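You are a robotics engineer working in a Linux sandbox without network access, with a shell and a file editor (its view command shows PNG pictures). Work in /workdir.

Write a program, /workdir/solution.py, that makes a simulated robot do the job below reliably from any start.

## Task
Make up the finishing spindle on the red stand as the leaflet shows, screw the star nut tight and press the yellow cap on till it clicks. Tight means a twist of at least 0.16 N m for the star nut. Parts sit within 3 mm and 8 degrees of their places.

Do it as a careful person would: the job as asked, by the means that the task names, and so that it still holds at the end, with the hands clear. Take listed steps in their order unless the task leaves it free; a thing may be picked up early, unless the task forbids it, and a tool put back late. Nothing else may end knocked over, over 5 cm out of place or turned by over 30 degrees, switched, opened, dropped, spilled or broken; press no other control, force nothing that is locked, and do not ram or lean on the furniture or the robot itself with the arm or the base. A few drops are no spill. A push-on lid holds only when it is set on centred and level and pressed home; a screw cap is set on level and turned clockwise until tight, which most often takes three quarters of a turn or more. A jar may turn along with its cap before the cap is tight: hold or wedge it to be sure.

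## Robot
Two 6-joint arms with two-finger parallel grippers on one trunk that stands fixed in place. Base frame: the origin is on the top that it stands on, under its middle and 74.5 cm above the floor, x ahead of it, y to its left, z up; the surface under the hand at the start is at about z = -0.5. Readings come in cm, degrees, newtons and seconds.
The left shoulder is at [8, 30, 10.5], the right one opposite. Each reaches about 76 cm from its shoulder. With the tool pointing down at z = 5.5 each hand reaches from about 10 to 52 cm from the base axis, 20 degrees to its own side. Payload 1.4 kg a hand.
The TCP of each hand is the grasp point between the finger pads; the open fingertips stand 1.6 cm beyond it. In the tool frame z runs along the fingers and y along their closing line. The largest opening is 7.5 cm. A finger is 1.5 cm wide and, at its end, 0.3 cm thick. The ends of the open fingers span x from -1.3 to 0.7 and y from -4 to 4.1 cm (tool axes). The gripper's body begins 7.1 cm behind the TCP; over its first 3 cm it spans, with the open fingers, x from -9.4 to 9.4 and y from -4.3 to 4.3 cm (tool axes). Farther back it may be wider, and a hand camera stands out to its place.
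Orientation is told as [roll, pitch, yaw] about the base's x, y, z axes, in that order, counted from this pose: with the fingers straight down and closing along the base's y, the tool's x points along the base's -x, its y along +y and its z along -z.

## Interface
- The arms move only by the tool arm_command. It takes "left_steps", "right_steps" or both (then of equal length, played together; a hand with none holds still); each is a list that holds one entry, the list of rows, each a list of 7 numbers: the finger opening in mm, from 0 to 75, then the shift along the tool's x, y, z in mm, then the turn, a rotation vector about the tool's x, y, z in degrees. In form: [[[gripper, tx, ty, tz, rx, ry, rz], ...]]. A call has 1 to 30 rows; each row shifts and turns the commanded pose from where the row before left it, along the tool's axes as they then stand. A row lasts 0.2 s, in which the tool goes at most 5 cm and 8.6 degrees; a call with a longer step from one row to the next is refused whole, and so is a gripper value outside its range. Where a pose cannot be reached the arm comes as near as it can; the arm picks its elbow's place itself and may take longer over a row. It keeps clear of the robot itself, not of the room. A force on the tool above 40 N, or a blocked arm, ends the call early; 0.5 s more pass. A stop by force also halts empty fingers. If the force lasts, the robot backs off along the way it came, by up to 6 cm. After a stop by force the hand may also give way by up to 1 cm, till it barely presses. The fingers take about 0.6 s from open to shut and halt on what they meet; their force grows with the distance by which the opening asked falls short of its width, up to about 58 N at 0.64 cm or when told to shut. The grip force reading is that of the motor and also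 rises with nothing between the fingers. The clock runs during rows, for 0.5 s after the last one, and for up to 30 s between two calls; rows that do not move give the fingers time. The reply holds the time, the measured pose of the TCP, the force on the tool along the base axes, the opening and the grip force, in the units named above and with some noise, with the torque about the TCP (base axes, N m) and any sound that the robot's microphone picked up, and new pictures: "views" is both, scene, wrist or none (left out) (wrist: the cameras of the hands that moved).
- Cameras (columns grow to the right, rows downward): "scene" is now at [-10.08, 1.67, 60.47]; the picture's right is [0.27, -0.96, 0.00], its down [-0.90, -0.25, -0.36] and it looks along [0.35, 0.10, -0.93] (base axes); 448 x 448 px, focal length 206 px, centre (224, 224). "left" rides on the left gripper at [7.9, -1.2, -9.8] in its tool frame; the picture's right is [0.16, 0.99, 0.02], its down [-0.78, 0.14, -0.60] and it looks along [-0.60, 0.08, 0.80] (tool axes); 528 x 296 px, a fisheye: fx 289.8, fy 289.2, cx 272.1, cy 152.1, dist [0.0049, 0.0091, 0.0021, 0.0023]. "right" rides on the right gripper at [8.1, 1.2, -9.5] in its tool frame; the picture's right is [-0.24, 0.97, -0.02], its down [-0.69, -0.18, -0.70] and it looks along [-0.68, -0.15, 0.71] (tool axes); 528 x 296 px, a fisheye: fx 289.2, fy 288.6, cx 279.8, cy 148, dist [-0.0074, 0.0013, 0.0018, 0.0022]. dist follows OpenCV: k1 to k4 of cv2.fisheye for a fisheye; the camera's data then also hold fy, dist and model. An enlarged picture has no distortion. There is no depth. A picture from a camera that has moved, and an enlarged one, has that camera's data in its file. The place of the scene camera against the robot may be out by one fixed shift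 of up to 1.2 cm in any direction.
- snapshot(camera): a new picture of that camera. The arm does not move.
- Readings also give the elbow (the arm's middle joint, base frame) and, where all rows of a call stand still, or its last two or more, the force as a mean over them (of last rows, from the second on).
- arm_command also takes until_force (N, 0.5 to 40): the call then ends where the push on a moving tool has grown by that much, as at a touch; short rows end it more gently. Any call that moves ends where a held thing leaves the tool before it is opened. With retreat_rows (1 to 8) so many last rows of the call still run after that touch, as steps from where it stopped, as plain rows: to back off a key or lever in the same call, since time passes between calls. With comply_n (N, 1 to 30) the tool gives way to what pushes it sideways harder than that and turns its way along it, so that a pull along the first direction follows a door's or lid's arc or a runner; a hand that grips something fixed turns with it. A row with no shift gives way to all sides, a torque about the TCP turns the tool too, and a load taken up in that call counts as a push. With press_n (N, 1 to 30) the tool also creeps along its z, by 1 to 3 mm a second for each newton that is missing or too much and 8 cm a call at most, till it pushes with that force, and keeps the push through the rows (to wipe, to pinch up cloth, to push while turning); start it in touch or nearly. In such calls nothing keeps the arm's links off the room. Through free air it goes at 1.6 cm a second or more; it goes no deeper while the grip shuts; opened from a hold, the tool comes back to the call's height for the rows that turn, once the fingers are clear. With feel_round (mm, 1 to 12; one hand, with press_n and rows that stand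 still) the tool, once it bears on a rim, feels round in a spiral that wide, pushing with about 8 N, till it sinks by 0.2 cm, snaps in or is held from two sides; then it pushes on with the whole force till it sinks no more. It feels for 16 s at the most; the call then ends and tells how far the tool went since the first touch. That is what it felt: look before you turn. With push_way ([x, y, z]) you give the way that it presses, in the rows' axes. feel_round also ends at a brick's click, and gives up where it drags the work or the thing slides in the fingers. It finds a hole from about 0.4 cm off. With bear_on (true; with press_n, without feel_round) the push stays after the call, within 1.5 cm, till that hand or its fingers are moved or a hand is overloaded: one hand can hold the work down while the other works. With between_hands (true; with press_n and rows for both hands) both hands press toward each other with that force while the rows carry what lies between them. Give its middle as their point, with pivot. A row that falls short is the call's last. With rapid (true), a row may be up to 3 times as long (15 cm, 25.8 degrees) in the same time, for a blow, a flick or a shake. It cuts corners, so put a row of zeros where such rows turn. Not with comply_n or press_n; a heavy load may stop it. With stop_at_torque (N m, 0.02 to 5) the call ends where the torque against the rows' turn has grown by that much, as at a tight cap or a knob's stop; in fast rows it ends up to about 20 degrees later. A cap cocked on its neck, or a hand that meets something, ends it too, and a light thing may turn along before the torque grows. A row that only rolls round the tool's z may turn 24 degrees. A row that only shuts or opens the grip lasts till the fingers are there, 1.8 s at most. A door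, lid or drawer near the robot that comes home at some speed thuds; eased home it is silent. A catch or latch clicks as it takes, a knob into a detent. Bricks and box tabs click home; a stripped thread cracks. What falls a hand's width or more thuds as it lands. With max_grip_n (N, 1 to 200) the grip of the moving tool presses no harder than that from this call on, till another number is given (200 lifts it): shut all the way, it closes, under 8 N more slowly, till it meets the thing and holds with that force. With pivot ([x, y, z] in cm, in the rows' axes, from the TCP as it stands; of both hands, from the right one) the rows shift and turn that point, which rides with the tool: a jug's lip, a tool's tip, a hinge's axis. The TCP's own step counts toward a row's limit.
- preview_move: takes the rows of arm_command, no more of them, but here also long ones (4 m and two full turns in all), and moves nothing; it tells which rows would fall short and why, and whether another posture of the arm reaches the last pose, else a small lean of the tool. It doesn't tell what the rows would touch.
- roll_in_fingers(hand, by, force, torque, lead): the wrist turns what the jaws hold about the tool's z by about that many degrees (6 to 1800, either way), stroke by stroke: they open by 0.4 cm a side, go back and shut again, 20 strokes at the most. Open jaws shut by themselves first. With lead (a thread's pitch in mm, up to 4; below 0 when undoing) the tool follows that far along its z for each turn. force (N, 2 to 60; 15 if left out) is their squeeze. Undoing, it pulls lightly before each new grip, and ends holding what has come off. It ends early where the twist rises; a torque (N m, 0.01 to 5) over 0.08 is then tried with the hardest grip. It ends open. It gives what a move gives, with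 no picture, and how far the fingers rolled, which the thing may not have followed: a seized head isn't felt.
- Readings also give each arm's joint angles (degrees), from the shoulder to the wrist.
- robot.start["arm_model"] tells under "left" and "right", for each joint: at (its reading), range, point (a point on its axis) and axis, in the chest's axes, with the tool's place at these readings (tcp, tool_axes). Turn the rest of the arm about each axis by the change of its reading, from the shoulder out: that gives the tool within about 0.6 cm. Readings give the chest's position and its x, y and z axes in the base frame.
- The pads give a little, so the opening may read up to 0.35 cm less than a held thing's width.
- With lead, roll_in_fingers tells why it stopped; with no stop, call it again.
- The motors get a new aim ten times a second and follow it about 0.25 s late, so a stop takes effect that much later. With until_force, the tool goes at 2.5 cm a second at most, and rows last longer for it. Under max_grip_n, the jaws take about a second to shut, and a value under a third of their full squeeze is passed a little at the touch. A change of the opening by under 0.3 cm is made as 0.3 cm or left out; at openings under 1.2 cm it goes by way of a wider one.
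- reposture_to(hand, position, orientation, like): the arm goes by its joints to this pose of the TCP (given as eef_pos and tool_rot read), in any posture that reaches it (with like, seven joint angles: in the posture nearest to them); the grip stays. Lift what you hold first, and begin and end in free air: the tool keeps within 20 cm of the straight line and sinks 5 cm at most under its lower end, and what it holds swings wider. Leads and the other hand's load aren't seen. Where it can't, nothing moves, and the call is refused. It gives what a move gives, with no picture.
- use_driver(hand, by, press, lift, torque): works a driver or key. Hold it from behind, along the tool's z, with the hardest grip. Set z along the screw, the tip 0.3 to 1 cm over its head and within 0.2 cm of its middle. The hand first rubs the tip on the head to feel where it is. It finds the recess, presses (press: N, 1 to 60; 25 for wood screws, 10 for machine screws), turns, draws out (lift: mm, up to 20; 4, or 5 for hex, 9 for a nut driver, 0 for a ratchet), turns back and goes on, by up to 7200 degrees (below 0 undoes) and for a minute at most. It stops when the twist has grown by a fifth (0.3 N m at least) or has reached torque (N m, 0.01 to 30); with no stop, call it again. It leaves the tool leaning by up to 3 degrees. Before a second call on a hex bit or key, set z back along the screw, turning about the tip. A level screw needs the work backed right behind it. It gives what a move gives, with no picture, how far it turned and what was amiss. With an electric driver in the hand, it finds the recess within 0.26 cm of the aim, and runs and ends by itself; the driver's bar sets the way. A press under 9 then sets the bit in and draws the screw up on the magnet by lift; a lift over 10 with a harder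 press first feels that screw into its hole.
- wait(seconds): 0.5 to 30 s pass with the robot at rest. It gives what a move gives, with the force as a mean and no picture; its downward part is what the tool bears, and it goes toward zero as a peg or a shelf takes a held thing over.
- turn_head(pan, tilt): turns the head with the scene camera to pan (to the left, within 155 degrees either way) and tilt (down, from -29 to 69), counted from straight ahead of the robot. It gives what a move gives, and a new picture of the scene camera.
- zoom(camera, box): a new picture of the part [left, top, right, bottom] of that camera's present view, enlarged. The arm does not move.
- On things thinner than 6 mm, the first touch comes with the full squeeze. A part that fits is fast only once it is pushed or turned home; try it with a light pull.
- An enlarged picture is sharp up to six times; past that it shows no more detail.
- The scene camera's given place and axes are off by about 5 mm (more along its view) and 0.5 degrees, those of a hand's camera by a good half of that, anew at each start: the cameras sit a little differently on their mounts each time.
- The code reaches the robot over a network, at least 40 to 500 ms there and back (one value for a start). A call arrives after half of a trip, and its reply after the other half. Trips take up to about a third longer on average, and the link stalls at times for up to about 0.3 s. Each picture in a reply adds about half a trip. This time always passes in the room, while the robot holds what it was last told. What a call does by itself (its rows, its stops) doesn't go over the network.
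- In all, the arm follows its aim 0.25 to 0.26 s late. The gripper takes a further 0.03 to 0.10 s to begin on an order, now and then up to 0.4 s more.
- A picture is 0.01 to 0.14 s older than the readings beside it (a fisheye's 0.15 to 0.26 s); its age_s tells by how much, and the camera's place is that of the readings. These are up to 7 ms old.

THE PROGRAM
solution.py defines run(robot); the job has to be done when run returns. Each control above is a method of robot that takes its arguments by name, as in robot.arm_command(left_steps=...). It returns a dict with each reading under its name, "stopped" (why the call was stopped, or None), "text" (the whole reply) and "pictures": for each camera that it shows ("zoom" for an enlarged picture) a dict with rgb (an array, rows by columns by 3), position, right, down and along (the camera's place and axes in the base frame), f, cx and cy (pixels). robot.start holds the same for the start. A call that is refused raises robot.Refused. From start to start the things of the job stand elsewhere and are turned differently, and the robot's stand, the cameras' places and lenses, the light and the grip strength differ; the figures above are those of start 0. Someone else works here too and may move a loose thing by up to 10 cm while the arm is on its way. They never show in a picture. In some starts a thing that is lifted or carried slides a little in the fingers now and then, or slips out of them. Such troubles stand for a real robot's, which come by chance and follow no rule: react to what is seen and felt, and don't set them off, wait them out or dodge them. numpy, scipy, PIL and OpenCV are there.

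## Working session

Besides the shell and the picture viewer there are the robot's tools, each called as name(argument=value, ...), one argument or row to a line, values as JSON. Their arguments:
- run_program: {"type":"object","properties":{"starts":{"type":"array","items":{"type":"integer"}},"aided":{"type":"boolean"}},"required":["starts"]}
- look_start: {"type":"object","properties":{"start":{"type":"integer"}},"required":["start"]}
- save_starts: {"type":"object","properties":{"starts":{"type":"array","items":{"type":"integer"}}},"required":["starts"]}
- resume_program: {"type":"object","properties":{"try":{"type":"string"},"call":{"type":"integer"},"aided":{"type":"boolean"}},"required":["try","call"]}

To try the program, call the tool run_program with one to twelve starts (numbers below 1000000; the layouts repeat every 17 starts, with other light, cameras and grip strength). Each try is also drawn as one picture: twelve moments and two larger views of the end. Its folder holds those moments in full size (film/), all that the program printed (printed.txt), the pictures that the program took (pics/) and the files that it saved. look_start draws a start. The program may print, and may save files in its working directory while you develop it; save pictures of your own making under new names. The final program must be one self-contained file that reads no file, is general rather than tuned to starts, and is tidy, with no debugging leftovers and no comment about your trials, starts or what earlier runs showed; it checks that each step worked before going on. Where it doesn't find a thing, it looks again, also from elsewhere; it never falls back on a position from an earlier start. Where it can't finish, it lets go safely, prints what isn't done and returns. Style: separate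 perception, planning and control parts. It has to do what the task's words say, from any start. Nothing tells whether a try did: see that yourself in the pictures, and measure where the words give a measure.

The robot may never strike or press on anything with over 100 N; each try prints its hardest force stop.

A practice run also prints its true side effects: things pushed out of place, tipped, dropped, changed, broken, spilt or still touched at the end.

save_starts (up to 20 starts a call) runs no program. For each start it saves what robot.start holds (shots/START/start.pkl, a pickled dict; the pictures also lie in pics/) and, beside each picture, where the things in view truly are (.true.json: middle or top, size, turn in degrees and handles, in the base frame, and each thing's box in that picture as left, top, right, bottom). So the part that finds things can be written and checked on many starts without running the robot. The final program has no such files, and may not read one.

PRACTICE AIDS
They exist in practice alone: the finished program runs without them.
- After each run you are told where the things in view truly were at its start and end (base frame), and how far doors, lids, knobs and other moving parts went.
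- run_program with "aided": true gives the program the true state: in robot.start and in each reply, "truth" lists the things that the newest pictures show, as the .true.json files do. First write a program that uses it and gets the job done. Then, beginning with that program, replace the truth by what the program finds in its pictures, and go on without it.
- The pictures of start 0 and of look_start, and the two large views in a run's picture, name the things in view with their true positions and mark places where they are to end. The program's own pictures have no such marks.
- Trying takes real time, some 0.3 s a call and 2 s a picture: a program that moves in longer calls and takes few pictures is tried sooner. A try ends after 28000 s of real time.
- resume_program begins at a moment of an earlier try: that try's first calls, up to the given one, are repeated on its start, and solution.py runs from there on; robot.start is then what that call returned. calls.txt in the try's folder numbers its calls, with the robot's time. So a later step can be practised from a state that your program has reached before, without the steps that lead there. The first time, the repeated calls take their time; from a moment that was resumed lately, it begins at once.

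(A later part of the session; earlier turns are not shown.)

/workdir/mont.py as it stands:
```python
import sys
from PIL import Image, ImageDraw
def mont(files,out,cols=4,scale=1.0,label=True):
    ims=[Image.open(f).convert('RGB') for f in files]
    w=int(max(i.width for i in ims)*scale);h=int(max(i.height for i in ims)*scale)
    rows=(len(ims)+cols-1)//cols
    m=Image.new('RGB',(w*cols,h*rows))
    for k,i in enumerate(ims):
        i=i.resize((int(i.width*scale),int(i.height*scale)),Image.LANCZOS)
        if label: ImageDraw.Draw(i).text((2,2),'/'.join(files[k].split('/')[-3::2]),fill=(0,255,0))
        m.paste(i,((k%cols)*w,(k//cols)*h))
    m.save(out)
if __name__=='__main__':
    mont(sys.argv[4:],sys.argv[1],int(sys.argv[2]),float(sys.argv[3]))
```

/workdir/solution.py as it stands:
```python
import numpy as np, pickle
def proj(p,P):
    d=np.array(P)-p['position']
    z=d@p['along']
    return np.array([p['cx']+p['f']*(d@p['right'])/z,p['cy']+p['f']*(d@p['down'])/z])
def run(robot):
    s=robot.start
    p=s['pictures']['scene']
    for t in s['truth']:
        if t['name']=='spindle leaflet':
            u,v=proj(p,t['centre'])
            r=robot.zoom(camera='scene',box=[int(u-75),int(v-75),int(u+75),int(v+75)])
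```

View /workdir/pics/m1.png

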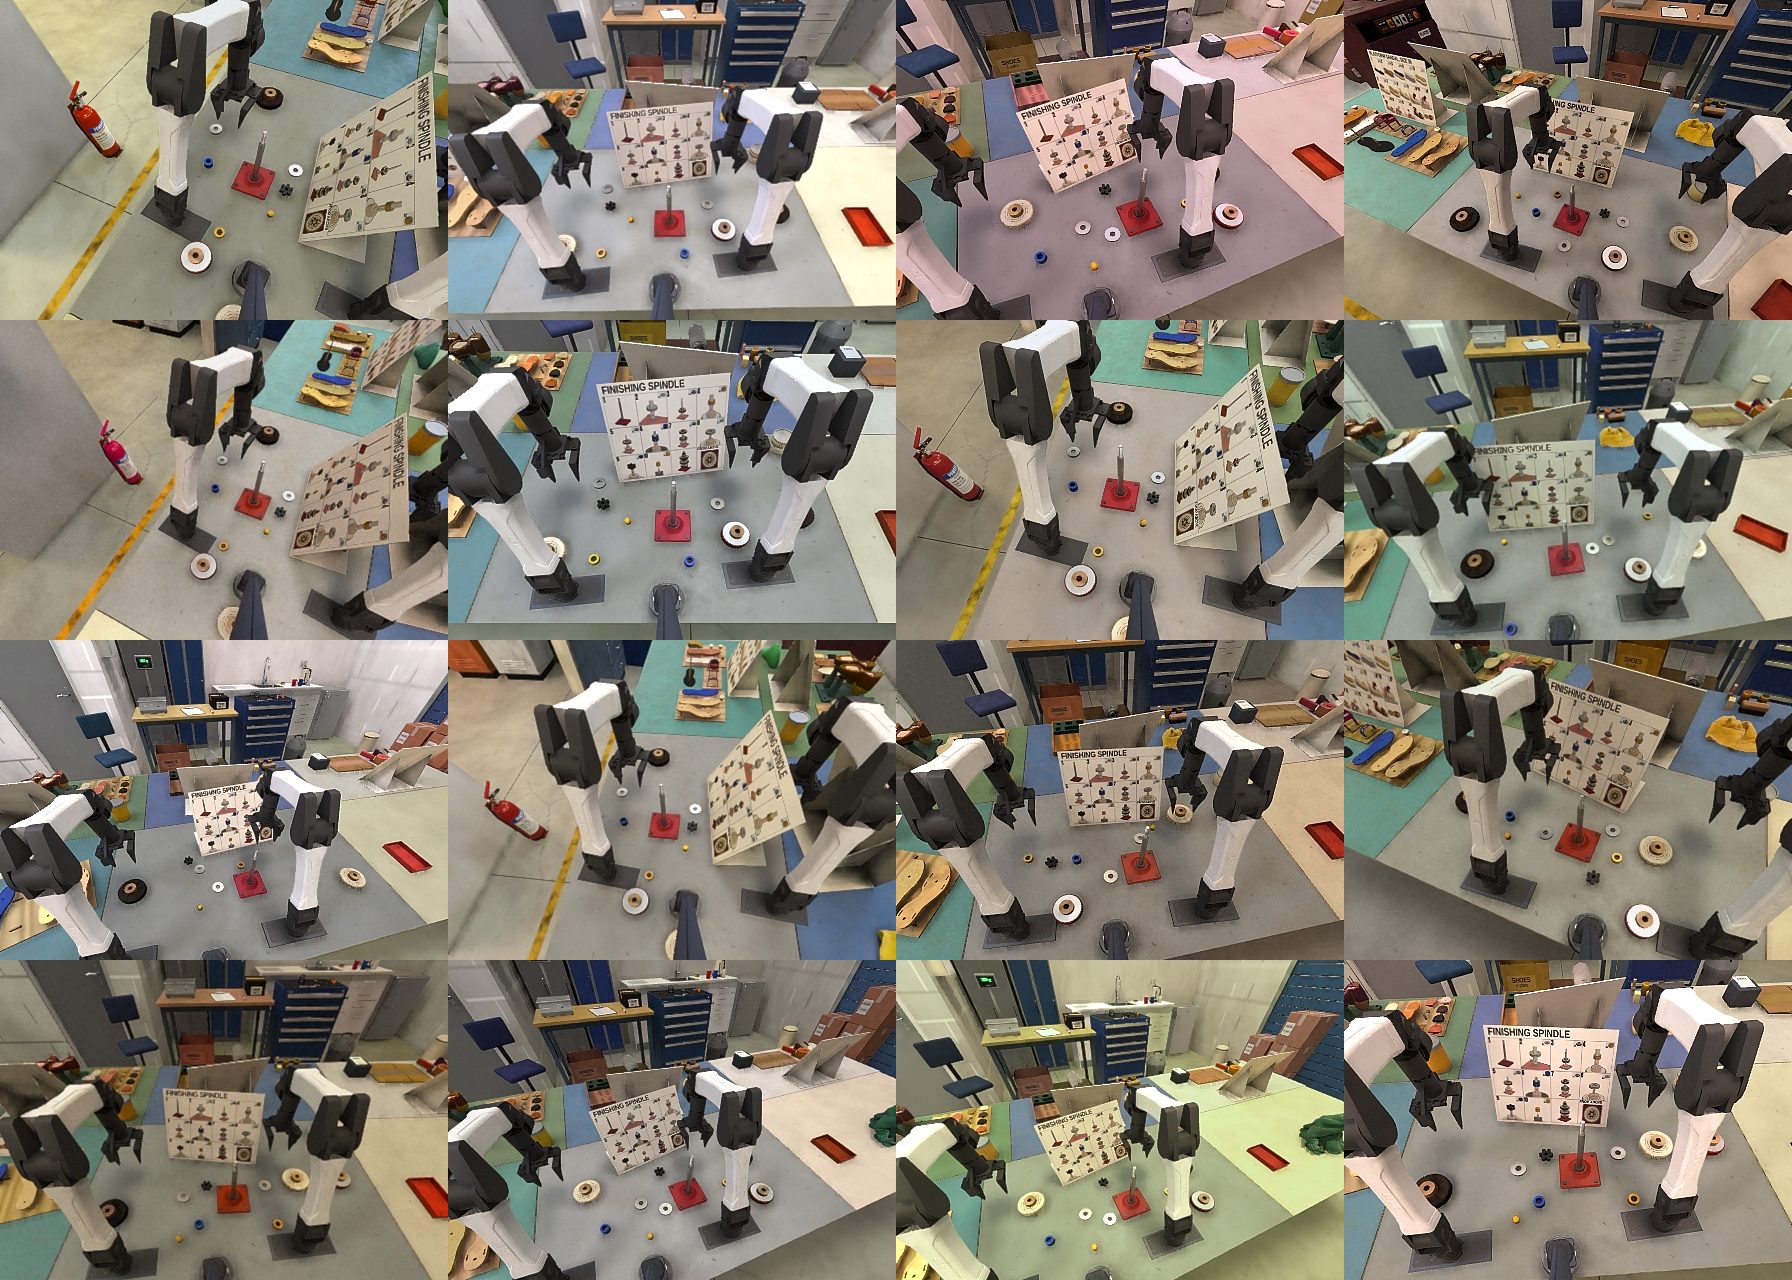

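```bash
cd /workdir && cat > dev/base0.py <<'E'
import numpy as np, pickle, cv2
from scipy.spatial.transform import Rotation as Rot
np.set_printoptions(precision=2,suppress=True,linewidth=200)
R0=np.diag([-1.,1,-1])
def proj(p,P):
    d=np.array(P)-p['position']
    z=d@p['along']
    return np.array([p['cx']+p['f']*(d@p['right'])/z,p['cy']+p['f']*(d@p['down'])/z])
def rpy(r): return Rot.from_euler('xyz',r,degrees=True).as_matrix()@R0
class B:
    def __init__(s,robot):
        s.r=robot;s.last=robot.start;s.scene=robot.start['pictures']['scene']
        s.cmd={h:s.pose(h) for h in('left','right')};s.g={'left':75,'right':75};s.log=[]
    def pose(s,h): return np.array(s.last[h+'_eef_pos']),rpy(s.last[h+'_tool_rot'])
    def show(s,h,tag=''):
        l=s.last
        print(tag,'t',l['clock'],l[h+'_eef_pos'],l[h+'_tool_rot'],'F',l[h+'_contact_force'],'M',l[h+'_moment'],'g',l[h+'_grip_width'],l[h+'_finger_force'],l[h+'_joint angles'],l['stopped'])
    def extra(s):
        return [x for x in s.last['text'].split('\n') if not x.startswith(('left_','right_','clock','chest','head'))]
    def go(s,h,p,R=None,g=None,v=3.,w=7.,hold=0,**kw):
        p0,Ra=s.cmd[h];p=np.array(p,float)
        if R is None:R=Ra
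        if g is not None:s.g[h]=g
        rv=Rot.from_matrix(Ra.T@R).as_rotvec()
        n=int(max(1,np.ceil(np.linalg.norm(p-p0)/v),np.ceil(np.degrees(np.linalg.norm(rv))/w)))
        rows=[];Rc=Ra
        for i in range(n):
            rows.append([float(s.g[h]),*map(float,Rc.T@(p-p0)/n*10),*map(float,np.degrees(rv/n))])
            Rc=Rc@Rot.from_rotvec(rv/n).as_matrix()
        rows+=[[float(s.g[h]),0,0,0,0,0,0]]*hold
        for k in range(0,len(rows),30):
            s.last=s.r.arm_command(**{h+'_steps':[rows[k:k+30]]},**kw)
        s.cmd[h]=(p,R)
        return s.last
    def zoom(s,P,size):
        u,v=proj(s.scene,P);z=(np.array(P)-s.scene['position'])@s.scene['along']
        a=size/2*s.scene['f']/z
        return s.r.zoom(camera='scene',box=[int(u-a),int(v-a),int(u-a)+int(2*a),int(v-a)+int(2*a)])['pictures']['zoom']
E
cat dev/base0.py - > solution.py <<'E'
def run(robot):
    b=B(robot);h='left'
    b.show(h,'start')
    for i in range(3):
        b.go(h,b.cmd[h][0]);b.show(h,'still')
    r=robot.preview_move(left_steps=[[[75,0,0,-200,0,0,0]]]);print(r)
    b.go(h,[35,15,12]);b.show(h,'a');b.zoom([35,15,18],28)
    b.go(h,[35,15,20]);b.show(h,'a')
    b.go(h,[35,15,24]);b.show(h,'a');print(b.extra())
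    b.go(h,[35,15,20]);b.show(h,'a')
    b.go(h,[35,5,30],rpy([0,-60,-40]));b.show(h,'a');b.zoom([32,10,32],28)
    b.go(h,[30,0,30],rpy([0,-120,-60]));b.show(h,'a');b.zoom([28,6,28],26)
    b.go(h,[30,0,30],rpy([0,-90,-90]));b.show(h,'a');b.zoom([30,8,30],24)
    R=rpy([0,-90,-90])
    for a in (-52,38,-100):
        b.go(h,[30,0,30],R@Rot.from_rotvec([0,0,np.radians(a)]).as_matrix());b.show(h,'a');b.zoom([30,8,30],24)
        b.go(h,[30,0,30],g=30,hold=2,views='wrist');b.show(h,'a');b.zoom([30,8,30],24)
        b.go(h,[30,0,30],g=75,hold=2)
    r=robot.zoom(camera='left',box=[150,50,400,250]);print(r['text'],{a:(b if a!='rgb' else b.shape) for a,b in r['pictures']['zoom'].items()},r.keys())
    r=robot.snapshot(camera='left');print(r['text'],r.keys())
    r=robot.turn_head(pan=0,tilt=60);print(r['text'],{a:(b if a!='rgb' else b.shape) for a,b in r['pictures']['scene'].items()})
E
```

```text
(no output)
```

run_program(
  starts=[6],
  aided=true,
)

```text
start 6: the program ran to its end; ended at 39 s after 33 calls; force stops 0; side effects: none; picture: runs/006_start6/film.png
truly, at the start (base frame, cm): spindle flange middle [21.7, -0.1, -0.4], turned 127.0 degrees; scouring drum middle [11.0, 15.1, 1.1], turned -63.0 degrees; short spacer middle [32.7, 30.9, -0.1], turned -92.0 degrees; bristle wheel middle [43.6, -54.9, 1.1], turned 56.0 degrees; long spacer middle [30.1, 12.2, 0.3], turned 30.0 degrees; calico mop middle [48.4, -33.1, 1.1], turned 177.0 degrees; spindle flange middle [37.7, -13.8, -0.4], turned 129.0 degrees; star nut middle [29.7, 21.7, 0.2], turned 102.0 degrees; thread cap middle [42.6, -19.9, 0.2], turned -67.0 degrees; spindle leaflet middle [56.1, -4.6, 11.5], turned -91.0 degrees; sandal footbed middle [21.0, 62.7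, 2.0], turned -16.0 degrees; burnishing wax tin middle [68.2, -61.1, 2.0], turned -153.0 degrees; sole cement tin middle [79.3, 48.4, 4.6], turned 80.0 degrees
truly, at the end (base frame, cm): spindle flange middle [21.7, -0.1, -0.4], turned 127.0 degrees; scouring drum middle [11.0, 15.1, 1.1], turned -63.0 degrees; short spacer middle [32.7, 30.9, -0.1], turned -92.0 degrees; bristle wheel middle [43.6, -54.9, 1.1], turned 56.0 degrees; long spacer middle [30.1, 12.2, 0.3], turned 30.0 degrees; calico mop middle [48.4, -33.1, 1.1], turned 177.0 degrees; spindle flange middle [37.7, -13.8, -0.4], turned 129.0 degrees; star nut middle [29.7, 21.7, 0.2], turned 102.0 degrees; thread cap middle [42.6, -19.9, 0.2], turned -67.0 degrees; spindle leaflet middle [56.1, -4.6, 11.5], turned -91.0 degrees; burnishing wax tin middle [68.2, -61.1, 2.0], turned -153.0 degrees
.5 0.0 [44.0, -8.5, 0.0, 160.8, -86.0, 79.3, 5.3] None
a t 15.7 [30.57, 0.52, 23.32] [-37.9, -85.4, -48.2] F [-7.3, 1.0, -3.2] M [-0.08, -0.03, 0.1] g 7.5 0.0 [29.1, -14.5, 0.0, 133.0, -21.8, 33.1, -2.8] None
a t 18.1 [29.95, 0.73, 21.98] [-82.1, -34.3, -2.2] F [-5.2, 1.8, -1.1] M [0.08, 0.04, 0.07] g 7.5 0.1 [25.6, -6.6, 0.0, 130.3, -20.1, 28.5, 43.4] None
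a t 19.8 [29.96, 0.69, 22.18] [-82.6, -33.1, -1.9] F [-6.1, 1.1, -0.7] M [0.08, 0.02, 0.11] g 3.01 0.1 [25.6, -6.4, 0.0, 130.3, -20.9, 28.3, 45.1] None
a t 25.2 [30.73, 0.55, 23.01] [80.2, -58.0, -170.5] F [7.3, -1.9, 2.1] M [-0.01, 0.12, -0.09] g 7.5 0.0 [31.0, -17.7, 0.0, 135.6, -18.3, 32.6, -39.8] None
a t 27.0 [30.77, 0.57, 22.87] [80.3, -56.4, -170.4] F [6.5, -1.3, 0.5] M [-0.08, 0.04, -0.11] g 3.08 0.1 [31.2, -17.8, 0.0, 136.0, -18.3, 33.1, -41.5] None
a t 33.4 [30.44, 0.39, 23.22] [-84.3, 11.4, 3.5] F [-0.8, -0.9, 4.2] M [0.11, 0.07, 0.09] g 7.5 0.0 [24.6, -2.0, 0.0, 132.5, -28.4, 27.5, 90.7] None
a t 35.1 [30.41, 0.39, 23.44] [-84.7, 12.6, 3.4] F [-0.4, -1.4, 3.8] M [0.1, 0.04, 0.11] g 2.95 0.0 [24.5, -2.0, 0.0, 132.7, -29.3, 27.2, 92.5] None
1.87 times; it has an f, cx and cy of its own {'position': array([22.49,  9.17, 27.48]), 'right': array([-0.36,  0.08, -0.93]), 'down': array([ 0.71,  0.67, -0.22]), 'along': array([ 0.61, -0.74, -0.3 ]), 'f': 482.9, 'cx': 233.7, 'cy': 258.4, 'age_s': 0.199, 'rgb': (528, 528, 3)} dict_keys(['stopped', 'text', '1.87 times; it has an f, cx and cy of its own', 'truth', 'pictures'])
taken dict_keys(['stopped', 'text', 'taken', 'truth', 'pictures'])
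clock: 38.7
left_eef_pos: [30.36, 0.43, 23.28]
left_tool_rot: [-84.5, 12.9, 3.4]
left_contact_force: [0.3, -1.3, 2.7]
left_moment: [0.04, -0.04, 0.09]
left_grip_width: 7.5
left_finger_force: 0.0
left_joint angles: [24.5, -2.0, 0.0, 133.0, -29.3, 27.2, 92.5]
left_elbow: [7.01, 29.5, 36.89]
right_eef_pos: [39.97, -29.23, 12.14]
right_tool_rot: [1.1, 0.5, 0.7]
right_contact_force: [0.2, -0.7, 0.9]
right_moment: [0.03, 0.02, -0.04]
right_grip_width: 7.5
right_finger_force: 0.0
right_joint angles: [0.7, 25.6, 0.0, 74.0, 80.9, 88.9, 0.0]
right_elbow: [19.41, -29.8, 34.28]
chest position: [0.0, 0.01, 10.52]
chest axes: [[1.0, 0.0, 0.0], [0.0, 1.0, 0.0], [0.0, 0.0, 1.0]]
head pan, tilt: [-0.1, 59.9] {'position': array([-8.55, -0.01, 61.51]), 'right': array([-0., -1.,  0.]), 'down': array([-0.87,  0.  , -0.5 ]), 'along': array([ 0.5 , -0.  , -0.87]), 'f': 228.3, 'cx': 224.0, 'cy': 224.0, 'age_s': 0.049, 'rgb': (448, 448, 3)}
```

```bash
cd /workdir && d=$(ls -d runs/* | tail -1); cat $d/printed.txt | cut -c1-420 | head -32; ls $d/pics | grep png | tr '\n' ' '; python mont.py pics/a.png 4 0.9 $(ls $d/pics/*.png | grep -v 000_ | grep zoom | head -10) $(ls $d/pics/*.png | grep -v 000_ | grep left | head -2)
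```

```text
start t 0.0 [39.88, 29.12, 11.43] [-1.1, 0.0, 0.4] F [-0.7, -0.9, 0.3] M [-0.01, -0.02, -0.05] g 7.5 0.1 [0.8, 24.8, 0.0, 76.7, 78.5, 88.9, 1.1] None
still t 0.8 [39.9, 29.09, 11.43] [-1.2, 0.0, 0.3] F [0.3, -0.7, 0.2] M [0.0, -0.01, 0.01] g 7.5 0.1 [0.8, 24.8, 0.0, 76.7, 78.4, 88.8, 1.1] None
still t 1.6 [39.9, 29.09, 11.43] [-1.2, 0.0, 0.3] F [-0.9, -0.5, -0.8] M [-0.04, 0.01, 0.03] g 7.5 0.0 [0.8, 24.8, 0.0, 76.7, 78.4, 88.8, 1.1] None
still t 2.5 [39.9, 29.09, 11.43] [-1.2, 0.0, 0.3] F [0.2, 0.3, -0.6] M [0.02, 0.01, 0.01] g 7.5 0.1 [0.8, 24.8, 0.0, 76.7, 78.4, 88.8, 1.1] None
{'stopped': None, 'text': 'left hand would fall short: row 1 (row 1: joint 4 at its end (1 is at the shoulder); short by 16.1 cm and 0.0 degrees; no clear posture reaches the last pose from here)', 'left hand would fall short': 'row 1 (row 1: joint 4 at its end (1 is at the shoulder); short by 16.1 cm and 0.0 degrees; no clear posture reaches the last pose from here)', 'truth': [{'name': 'spindle flange', 'centre': [
a t 4.3 [34.86, 15.25, 11.45] [-0.9, 1.9, -1.3] F [7.6, -3.2, 1.5] M [0.01, 0.1, -0.09] g 7.5 0.1 [23.4, 21.7, 0.0, 81.3, 78.3, 88.5, 22.1] None
a t 5.5 [35.38, 14.96, 15.68] [-1.8, -0.3, -0.4] F [-2.7, 2.0, -3.8] M [-0.12, -0.11, -0.1] g 7.5 0.1 [23.4, 21.8, 0.0, 71.2, 86.1, 88.4, 23.0] None
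a t 6.4 [35.01, 15.09, 15.76] [-1.4, 0.6, -0.4] F [-2.8, 2.1, -5.0] M [-0.12, -0.08, -0.08] g 7.5 0.0 [23.4, 21.8, 0.0, 71.2, 87.0, 88.4, 23.0] None
['left hand out of reach, approached as far as the arm can: row 1 (row 1: joint 4 at its end (1 is at the shoulder); short by 1.9 cm and 0.0 degrees)', "left joints allow a turn about the tool's z of: [150.0, -90.0]"]
a t 7.5 [34.47, 15.28, 12.09] [-0.5, 2.7, -0.3] F [9.7, -3.3, 3.1] M [0.0, 0.1, -0.09] g 7.5 0.1 [23.4, 21.7, 0.0, 80.1, 80.5, 88.4, 23.1] None
a t 10.4 [35.0, 5.33, 22.04] [-1.7, -58.2, -37.3] F [5.3, -4.0, 4.8] M [0.05, 0.16, 0.07] g 7.5 0.1 [40.8, -15.7, 0.0, 113.7, 23.7, 91.3, 1.8] None
a t 13.3 [31.1, 0.94, 23.14] [-178.5, -66.8, 122.7] F [0.3, 1.0, 5.0] M [0.1, 0.11, 0.14] g 7.5 0.0 [44.0, -8.5, 0.0, 160.8, -86.0, 79.3, 5.3] None
a t 15.7 [30.57, 0.52, 23.32] [-37.9, -85.4, -48.2] F [-7.3, 1.0, -3.2] M [-0.08, -0.03, 0.1] g 7.5 0.0 [29.1, -14.5, 0.0, 133.0, -21.8, 33.1, -2.8] None
a t 18.1 [29.95, 0.73, 21.98] [-82.1, -34.3, -2.2] F [-5.2, 1.8, -1.1] M [0.08, 0.04, 0.07] g 7.5 0.1 [25.6, -6.6, 0.0, 130.3, -20.1, 28.5, 43.4] None
a t 19.8 [29.96, 0.69, 22.18] [-82.6, -33.1, -1.9] F [-6.1, 1.1, -0.7] M [0.08, 0.02, 0.11] g 3.01 0.1 [25.6, -6.4, 0.0, 130.3, -20.9, 28.3, 45.1] None
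a t 25.2 [30.73, 0.55, 23.01] [80.2, -58.0, -170.5] F [7.3, -1.9, 2.1] M [-0.01, 0.12, -0.09] g 7.5 0.0 [31.0, -17.7, 0.0, 135.6, -18.3, 32.6, -39.8] None
a t 27.0 [30.77, 0.57, 22.87] [80.3, -56.4, -170.4] F [6.5, -1.3, 0.5] M [-0.08, 0.04, -0.11] g 3.08 0.1 [31.2, -17.8, 0.0, 136.0, -18.3, 33.1, -41.5] None
a t 33.4 [30.44, 0.39, 23.22] [-84.3, 11.4, 3.5] F [-0.8, -0.9, 4.2] M [0.11, 0.07, 0.09] g 7.5 0.0 [24.6, -2.0, 0.0, 132.5, -28.4, 27.5, 90.7] None
a t 35.1 [30.41, 0.39, 23.44] [-84.7, 12.6, 3.4] F [-0.4, -1.4, 3.8] M [0.1, 0.04, 0.11] g 2.95 0.0 [24.5, -2.0, 0.0, 132.7, -29.3, 27.2, 92.5] None
1.87 times; it has an f, cx and cy of its own {'position': array([22.49,  9.17, 27.48]), 'right': array([-0.36,  0.08, -0.93]), 'down': array([ 0.71,  0.67, -0.22]), 'along': array([ 0.61, -0.74, -0.3 ]), 'f': 482.9, 'cx': 233.7, 'cy': 258.4, 'age_s': 0.199, 'rgb': (528, 528, 3)} dict_keys(['stopped', 'text', '1.87 times; it has an f, cx and cy of its own', 'truth', 'pictures'])
taken dict_keys(['stopped', 'text', 'taken', 'truth', 'pictures'])
clock: 38.7
left_eef_pos: [30.36, 0.43, 23.28]
left_tool_rot: [-84.5, 12.9, 3.4]
left_contact_force: [0.3, -1.3, 2.7]
left_moment: [0.04, -0.04, 0.09]
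left_grip_width: 7.5
left_finger_force: 0.0
left_joint angles: [24.5, -2.0, 0.0, 133.0, -29.3, 27.2, 92.5]
left_elbow: [7.01, 29.5, 36.89]
right_eef_pos: [39.97, -29.23, 12.14]
right_tool_rot: [1.1, 0.5, 0.7]
000_left.png 000_right.png 000_scene.png 006_zoom.png 012_zoom.png 015_zoom.png 017_zoom.png 019_zoom.png 020_left.png 022_zoom.png 026_zoom.png 027_left.png 028_zoom.png 032_zoom.png 033_left.png 034_zoom.png 036_zoom.png 037_left.png 038_scene.png 
```

View /workdir/pics/a.png

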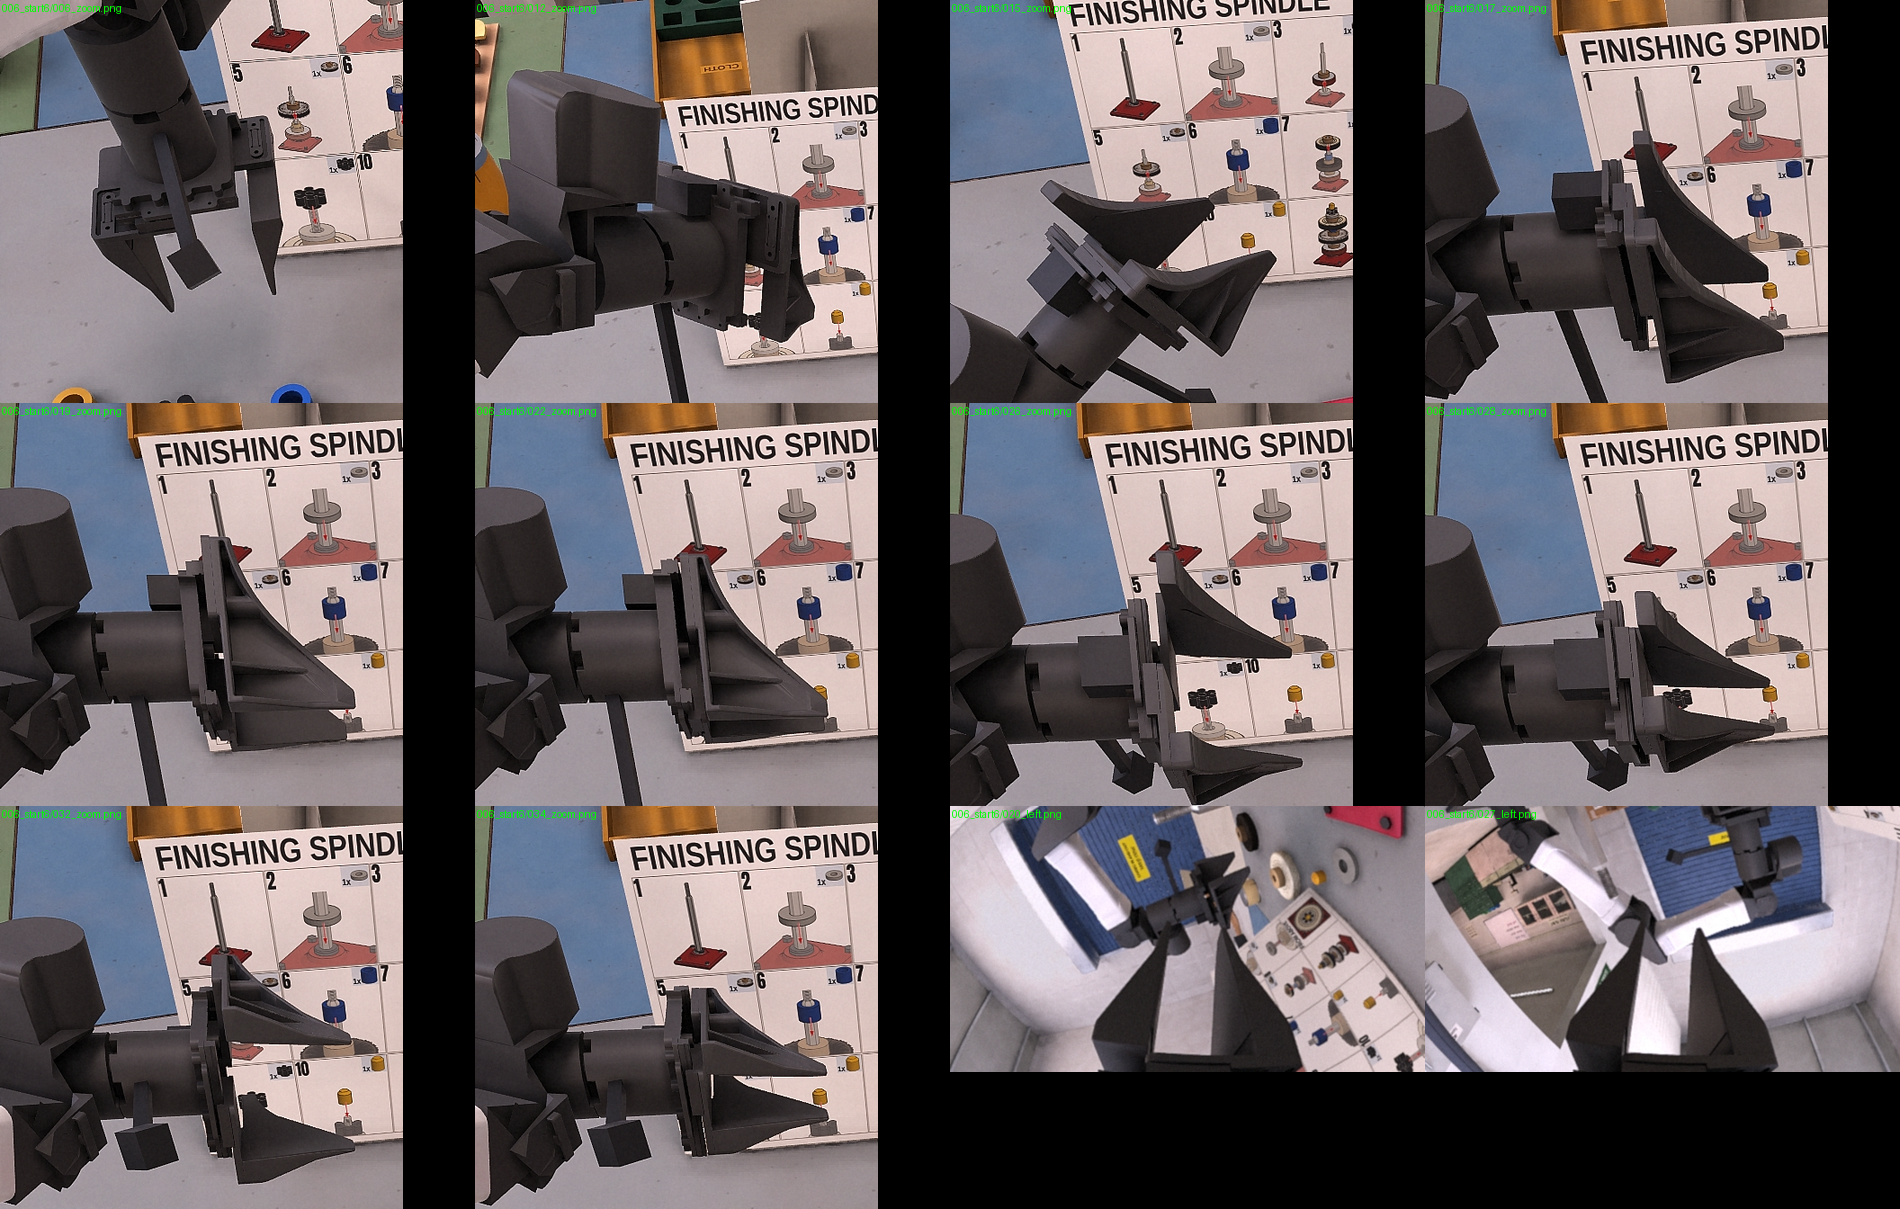

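```bash
cd /workdir
cat > dev/a_geometry.py <<'E'
import itertools
from dataclasses import dataclass, field, replace

import cv2
import numpy as np
from scipy import ndimage
from scipy.spatial.transform import Rotation

# ======================================================================================
# Geometry (cm and degrees, base frame)
# ======================================================================================

UP = np.array([0.0, 0.0, 1.0])
TOOL_DOWN = np.diag([-1.0, 1.0, -1.0])
HANDS = ("left", "right")


def unit(v):
    return v / np.maximum(np.linalg.norm(v, axis=-1, keepdims=True), 1e-12)


def wrap(angle, period=360.0):
    return (angle + period / 2) % period - period / 2


def turn(axis, degrees):
    """Rotation matrices about the x (0), y (1) or z (2) axis."""
    a = np.radians(np.asarray(degrees, float))
    i, j = (axis + 1) % 3, (axis + 2) % 3
    m = np.zeros(a.shape + (3, 3))
    m[..., axis, axis] = 1
    m[..., i, i] = m[..., j, j] = np.cos(a)
    m[..., j, i] = np.sin(a)
    m[..., i, j] = -np.sin(a)
    return m


def from_rotvec(degrees):
    return cv2.Rodrigues(np.radians(np.asarray(degrees, float)))[0]


def to_rotvec(matrix):
    return Rotation.from_matrix(matrix).as_rotvec(degrees=True)


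def angle_between(a, b):
    return float(np.degrees(np.arccos(np.clip(unit(a) @ unit(b), -1, 1))))


def bearing(v):
    return np.degrees(np.arctan2(v[..., 1], v[..., 0]))


def heading(degrees):
    a = np.radians(np.asarray(degrees, float))
    return np.stack([np.cos(a), np.sin(a), np.zeros_like(a)], -1)


@dataclass
class Pose:
    p: np.ndarray
    R: np.ndarray = field(default_factory=lambda: np.eye(3))

    def __call__(self, points):
        return np.asarray(points) @ self.R.T + self.p

    def __matmul__(self, other):
        return Pose(self(other.p), self.R @ other.R)

    def inverse(self):
        return Pose(-self.R.T @ self.p, self.R.T)

    def shifted(self, shift):
        return Pose(self.p + shift, self.R)

    def turned(self, rotvec, about):
        R = from_rotvec(rotvec)
        return Pose(about + R @ (self.p - about), R @ self.R)

    def towards(self, other, share):
        R = self.R @ from_rotvec(share * to_rotvec(self.R.T @ other.R))
        return Pose(self.p + share * (other.p - self.p), R)

    @property
    def yaw(self):
        return float(bearing(self.R[:, 0]))

    @property
    def axis(self):
        return self.R[:, 2]


class Kinematics:
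    """One arm in closed form. Joints: swing, shoulder, elbow, wrist pitch, wrist yaw, roll."""

    SHOULDER_OUT, SHOULDER_UP = 2.0, 10.5
    UPPER, FORE, FORE_KINK, WRIST = 26.4, 25.224, 13.76, 7.4
    TCP_FROM_WRIST = np.array([4.4, 0.0, 16.63])

    def __init__(self, hand):
        side = 1 if hand == "left" else -1
        self.base = np.array([6.0, 30.0 * side, 0.0])
        swing = (-173, 148) if hand == "left" else (-148, 173)
        self.low = np.array([swing[0], -88, 18, -88, -88, -118.0])
        self.high = np.array([swing[1], 118, 175, 88, 88, 118.0])

    def joints(self, p, R):
        """Joint angles for tool poses; NaN where the wrist is out of reach."""
        wrist = p - R @ self.TCP_FROM_WRIST - self.base
        swing = bearing(wrist)
        m = turn(2, -swing) @ R
        pitch = np.arctan2(m[..., 0, 2], m[..., 2, 2])
        yaw = np.degrees(np.arcsin(np.clip(-m[..., 1, 2], -1, 1)))
        roll = np.degrees(np.arctan2(m[..., 1, 0], m[..., 1, 1]))
        out = np.hypot(wrist[..., 0], wrist[..., 1]) - self.SHOULDER_OUT - self.WRIST * np.sin(pitch)
        up = wrist[..., 2] - self.SHOULDER_UP - self.WRIST * np.cos(pitch)
        cosine = (out ** 2 + up ** 2 - self.UPPER ** 2 - self.FORE ** 2) / (2 * self.UPPER * self.FORE)
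        bend = np.arccos(np.where(np.abs(cosine) <= 1, cosine, np.nan))
        shoulder = np.degrees(
            np.arctan2(out, up) - np.arctan2(self.FORE * np.sin(bend), self.UPPER + self.FORE * np.cos(bend)))
        elbow = np.degrees(bend) + self.FORE_KINK
        return np.stack([swing, shoulder, elbow, wrap(np.degrees(pitch) - shoulder - elbow), yaw, roll], -1)

    def margin(self, q):
        """Degrees left to the nearest joint limit."""
        return np.nan_to_num(np.minimum(q - self.low, self.high - q).min(-1), nan=-90.0)

    def chain(self, q):
        """Shoulder, elbow, wrist pitch joint, wrist centre, TCP and the tool's axes."""
        out = heading(q[..., 0])

        def along(degrees):
            a = np.radians(degrees)[..., None]
            return out * np.sin(a) + UP * np.cos(a)

        pitch = q[..., 1] + q[..., 2] + q[..., 3]
        shoulder = self.base + self.SHOULDER_OUT * out + self.SHOULDER_UP * UP
        elbow = shoulder + self.UPPER * along(q[..., 1])
        knuckle = elbow + self.FORE * along(q[..., 1] + q[..., 2] - self.FORE_KINK)
        wrist = knuckle + self.WRIST * along(pitch)
        R = turn(2, q[..., 0]) @ turn(1, pitch) @ turn(0, q[..., 4]) @ turn(2, q[..., 5])
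        return shoulder, elbow, knuckle, wrist, wrist + R @ self.TCP_FROM_WRIST, R

    def pose(self, q):
        return Pose(*self.chain(q)[4:])


def hand_axes(azimuth, tilt):
    """Tool axes with a level closing line and the fingers leaning by tilt towards azimuth."""
    return turn(2, azimuth) @ turn(1, -np.asarray(tilt, float)) @ TOOL_DOWN


class View:
    """A picture with its camera."""

    def __init__(self, picture):
        self.rgb = picture["rgb"]
        axes = np.column_stack([picture["right"], picture["down"], picture["along"]])
        u, _, vt = np.linalg.svd(axes)
        self.pose = Pose(np.array(picture["position"], float), u @ vt)
        self.f = np.array([picture["f"], picture.get("fy", picture["f"])], float)
        self.centre = np.array([picture["cx"], picture["cy"]], float) - 0.5
        self.dist = picture["dist"] if picture.get("model") == "fisheye" else None
        self.size = np.array(self.rgb.shape[1::-1])

    def _bent(self, angle):
        return angle * (1 + sum(k * angle ** (2 * i + 2) for i, k in enumerate(self.dist)))

    def project(self, points):
        c = (np.asarray(points, float) - self.pose.p) @ self.pose.R
        if self.dist is None:
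            return c[..., :2] / np.maximum(c[..., 2:], 1e-3) * self.f + self.centre
        angle = np.arctan2(np.linalg.norm(c[..., :2], axis=-1, keepdims=True), c[..., 2:])
        return unit(c[..., :2]) * self._bent(angle) * self.f + self.centre

    def rays(self, pixels):
        m = (np.asarray(pixels, float) - self.centre) / self.f
        if self.dist is None:
            return unit(np.concatenate([m, np.ones_like(m[..., :1])], -1)) @ self.pose.R.T
        angle = bent = np.linalg.norm(m, axis=-1, keepdims=True)
        for _ in range(5):
            angle = angle + bent - self._bent(angle)
        return np.concatenate([unit(m) * np.sin(angle), np.cos(angle)], -1) @ self.pose.R.T

    def on_level(self, pixels, z):
        rays = self.rays(pixels)
        return self.pose.p + rays * (z - self.pose.p[2]) / np.minimum(rays[..., 2:], -1e-3)

    def shows(self, pixels, border=0):
        return np.all((pixels >= border) & (pixels <= self.size - 1 - border), axis=-1)

    def pixels_per_cm(self, point):
        return self.f[0] / max((point - self.pose.p) @ self.pose.axis, 1e-3)

E
cat > dev/x_base.py <<'E'
import pickle, time
np.set_printoptions(precision=2,suppress=True,linewidth=200)
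def log(*a):
    with open('log.txt','a') as f: print(*a,file=f)
class B:
    def __init__(s,robot):
        s.r=robot;s.last=robot.start;s.scene=View(robot.start['pictures']['scene'])
        s.cmd={h:s.pose(h) for h in HANDS};s.g={'left':75,'right':75};s.rec=[];s.kin={h:Kinematics(h) for h in HANDS}
    def pose(s,h): return Pose(np.array(s.last[h+'_eef_pos']),Rotation.from_euler('xyz',s.last[h+'_tool_rot'],degrees=True).as_matrix()@TOOL_DOWN)
    def q(s,h): p=s.pose(h);return s.kin[h].joints(p.p,p.R)
    def qc(s,h): p=s.cmd[h];return s.kin[h].joints(p.p,p.R)
    def show(s,h,tag=''):
        l=s.last
        log(tag,'t',l['clock'],l[h+'_eef_pos'],'F',l[h+'_contact_force'],'M',l[h+'_moment'],'g',l[h+'_grip_width'],l[h+'_finger_force'],'q',s.q(h),'lag',s.qc(h)-s.q(h),l['stopped'] or '',*s.extra())
    def extra(s):
        return [x for x in s.last['text'].split('\n') if not x.startswith(('left_','right_','clock','chest','head'))]
    def follow(s,h,poses,**kw):
        rows=[];c=s.cmd[h]
        for n in poses:
            d=c.inverse()@n;rows.append([float(s.g[h]),*map(float,d.p*10),*map(float,to_rotvec(d.R))]);c=n
        for k in range(0,len(rows),30):
            s.last=s.r.arm_command(**{h+'_steps':[rows[k:k+30]]},**kw)
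        s.cmd[h]=c
        return s.last
    def go(s,h,T,g=None,v=3.,w=7.,hold=0,**kw):
        c=s.cmd[h]
        if g is not None:s.g[h]=g
        n=int(max(1,np.ceil(np.linalg.norm(T.p-c.p)/v),np.ceil(np.linalg.norm(to_rotvec(c.R.T@T.R))/w)))
        return s.follow(h,[c.towards(T,(i+1)/n) for i in range(n)]+[T]*hold,**kw)
    def keep(s,tag,pic,h=None):
        s.rec.append(dict(tag=tag,pic=pic,read={k:v for k,v in s.last.items() if k not in('pictures','text','truth','arm_model')}));return View(pic)
    def head(s,pan,tilt):
        s.last=s.r.turn_head(pan=float(pan),tilt=float(tilt));s.scene=s.keep('head',s.last['pictures']['scene'])
    def zoom(s,P,size,tag='zoom'):
        P=np.array(P,float)
        for k in range(2):
            c=s.scene.project(P);a=min(max(size/2*s.scene.pixels_per_cm(P),37),223)
            if s.scene.shows(c,a*0.8) or k:break
            d=P-[-16,0,61];s.head(np.clip(bearing(d),-150,150),min(69,np.degrees(np.arctan2(-d[2],np.hypot(*d[:2])-6))))
        u,v=np.clip(c,a,447-a)
        return s.keep(tag,s.r.zoom(camera='scene',box=[int(u-a),int(v-a),int(u-a)+int(2*a),int(v-a)+int(2*a)])['pictures']['zoom'])
    def save(s): pickle.dump(dict(rec=s.rec,truth=s.r.start.get('truth')),open('rec.pkl','wb'))
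E
cat dev/a_geometry.py dev/x_base.py - > solution.py <<'E'
def run(robot):
    b=B(robot);h='left';t0=time.time()
    b.show(h,'start');log(b.last['left_joint angles'])
    T=Pose(np.array([38,25,24.]),hand_axes(-10,33))
    b.go(h,T);b.show(h,'a')
    for i in range(4):
        b.last=robot.wait(seconds=1);b.show(h,'wait')
    q0=b.qc(h)
    for d in list(np.arange(0.5,3.1,.5))+list(np.arange(2.5,-3.1,-.5))+list(np.arange(-2.5,0.1,.5)):
        b.go(h,b.kin[h].pose(q0+d*np.array([1,1,-1,1,1,1])),hold=1);b.show(h,'s%.1f'%d)
    for i in range(3):
        b.last=robot.wait(seconds=2);b.show(h,'wait')
    log(time.time()-t0)
    for dz in (0,1,0.1):
        T2=T.shifted(UP*dz)
        b.last=robot.reposture_to(hand=h,position=list(map(float,T2.p)),orientation=list(map(float,Rotation.from_matrix(T2.R@TOOL_DOWN).as_euler('xyz',degrees=True))));b.cmd[h]=T2;b.show(h,'repost')
    for d in (3,0,-3,0):
        b.go(h,b.kin[h].pose(q0+d*np.array([1,1,-1,1,1,1])),hold=1);b.show(h,'s%.1f'%d)
    log(time.time()-t0)
E
```

```text
(no output)
```

run_program(
  starts=[6,5],
  aided=true,
)

```text
start 6: the program ran to its end; ended at 49 s after 39 calls; force stops 0; side effects: none; picture: runs/007_start6/film.png
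truly, at the start (base frame, cm): spindle flange middle [21.7, -0.1, -0.4], turned 127.0 degrees; scouring drum middle [11.0, 15.1, 1.1], turned -63.0 degrees; short spacer middle [32.7, 30.9, -0.1], turned -92.0 degrees; bristle wheel middle [43.6, -54.9, 1.1], turned 56.0 degrees; long spacer middle [30.1, 12.2, 0.3], turned 30.0 degrees; calico mop middle [48.4, -33.1, 1.1], turned 177.0 degrees; spindle flange middle [37.7, -13.8, -0.4], turned 129.0 degrees; star nut middle [29.7, 21.7, 0.2], turned 102.0 degrees; thread cap middle [42.6, -19.9, 0.2], turned -67.0 degrees; spindle leaflet middle [56.1, -4.6, 11.5], turned -91.0 degrees; sandal footbed middle [21.0, 62.7, 2.0], turned -16.0 degrees; burnishing wax tin middle [68.2, -61.1, 2.0], turned -153.0 degrees; sole cement tin middle [79.3, 48.4, 4.6], turned 80.0 degrees
truly, at the end (base frame, cm): spindle flange middle [21.7, -0.1, -0.4], turned 127.0 degrees; scouring drum middle [11.0, 15.1, 1.1], turned -63.0 degrees; short spacer middle [32.7, 30.9, -0.1], turned -92.0 degrees; bristle wheel middle [43.6, -54.9, 1.1], turned 56.0 degrees; long spacer middle [30.1, 12.2, 0.3], turned 30.0 degrees; calico mop middle [48.4, -33.1, 1.1], turned 177.0 degrees; spindle flange middle [37.7, -13.8, -0.4], turned 129.0 degrees; star nut middle [29.7, 21.7, 0.2], turned 102.0 degrees; thread cap middle [42.6, -19.9, 0.2], turned -67.0 degrees; spindle leaflet middle [56.1, -4.6, 11.5], turned -91.0 degrees; burnishing wax tin middle [68.2, -61.1, 2.0], turned -153.0 degrees

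start 5: the program ran to its end; ended at 56 s after 39 calls; force stops 0; side effects: none; picture: runs/007_start5/film.png
truly, at the start (base frame, cm): spindle flange middle [29.4, 16.0, -0.3], turned -117.0 degrees; scouring drum middle [16.6, -18.2, 1.1], turned 147.0 degrees; short spacer middle [38.3, 3.2, 0.0], turned 30.0 degrees; bristle wheel middle [38.9, -48.4, 1.1], turned -119.0 degrees; long spacer middle [30.5, -27.1, 0.4], turned -43.0 degrees; calico mop middle [29.1, 32.1, 1.1], turned -6.0 degrees; spindle flange middle [9.8, -9.1, -0.3], turned 32.0 degrees; star nut middle [41.6, -21.3, 0.3], turned 107.0 degrees; thread cap middle [8.2, 9.8, 0.3], turned -66.0 degrees; spindle leaflet middle [58.4, 0.0, 11.6], turned -94.0 degrees; sandal footbed middle [30.8, 65.5, 2.4], turned 4.0 degrees; sole cement tin middle [76.2, 54.4, 4.5], turned 73.0 degrees
truly, at the end (base frame, cm): spindle flange middle [29.4, 16.0, -0.3], turned -117.0 degrees; scouring drum middle [16.6, -18.2, 1.1], turned 147.0 degrees; short spacer middle [38.3, 3.2, 0.0], turned 30.0 degrees; bristle wheel middle [38.9, -48.4, 1.1], turned -119.0 degrees; long spacer middle [30.5, -27.1, 0.4], turned -43.0 degrees; calico mop middle [29.1, 32.1, 1.1], turned -6.0 degrees; spindle flange middle [9.8, -9.1, -0.3], turned 32.0 degrees; star nut middle [41.6, -21.3, 0.3], turned 107.0 degrees; thread cap middle [8.2, 9.8, 0.3], turned -66.0 degrees; spindle leaflet middle [58.4, 0.0, 11.6], turned -94.0 degrees
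```

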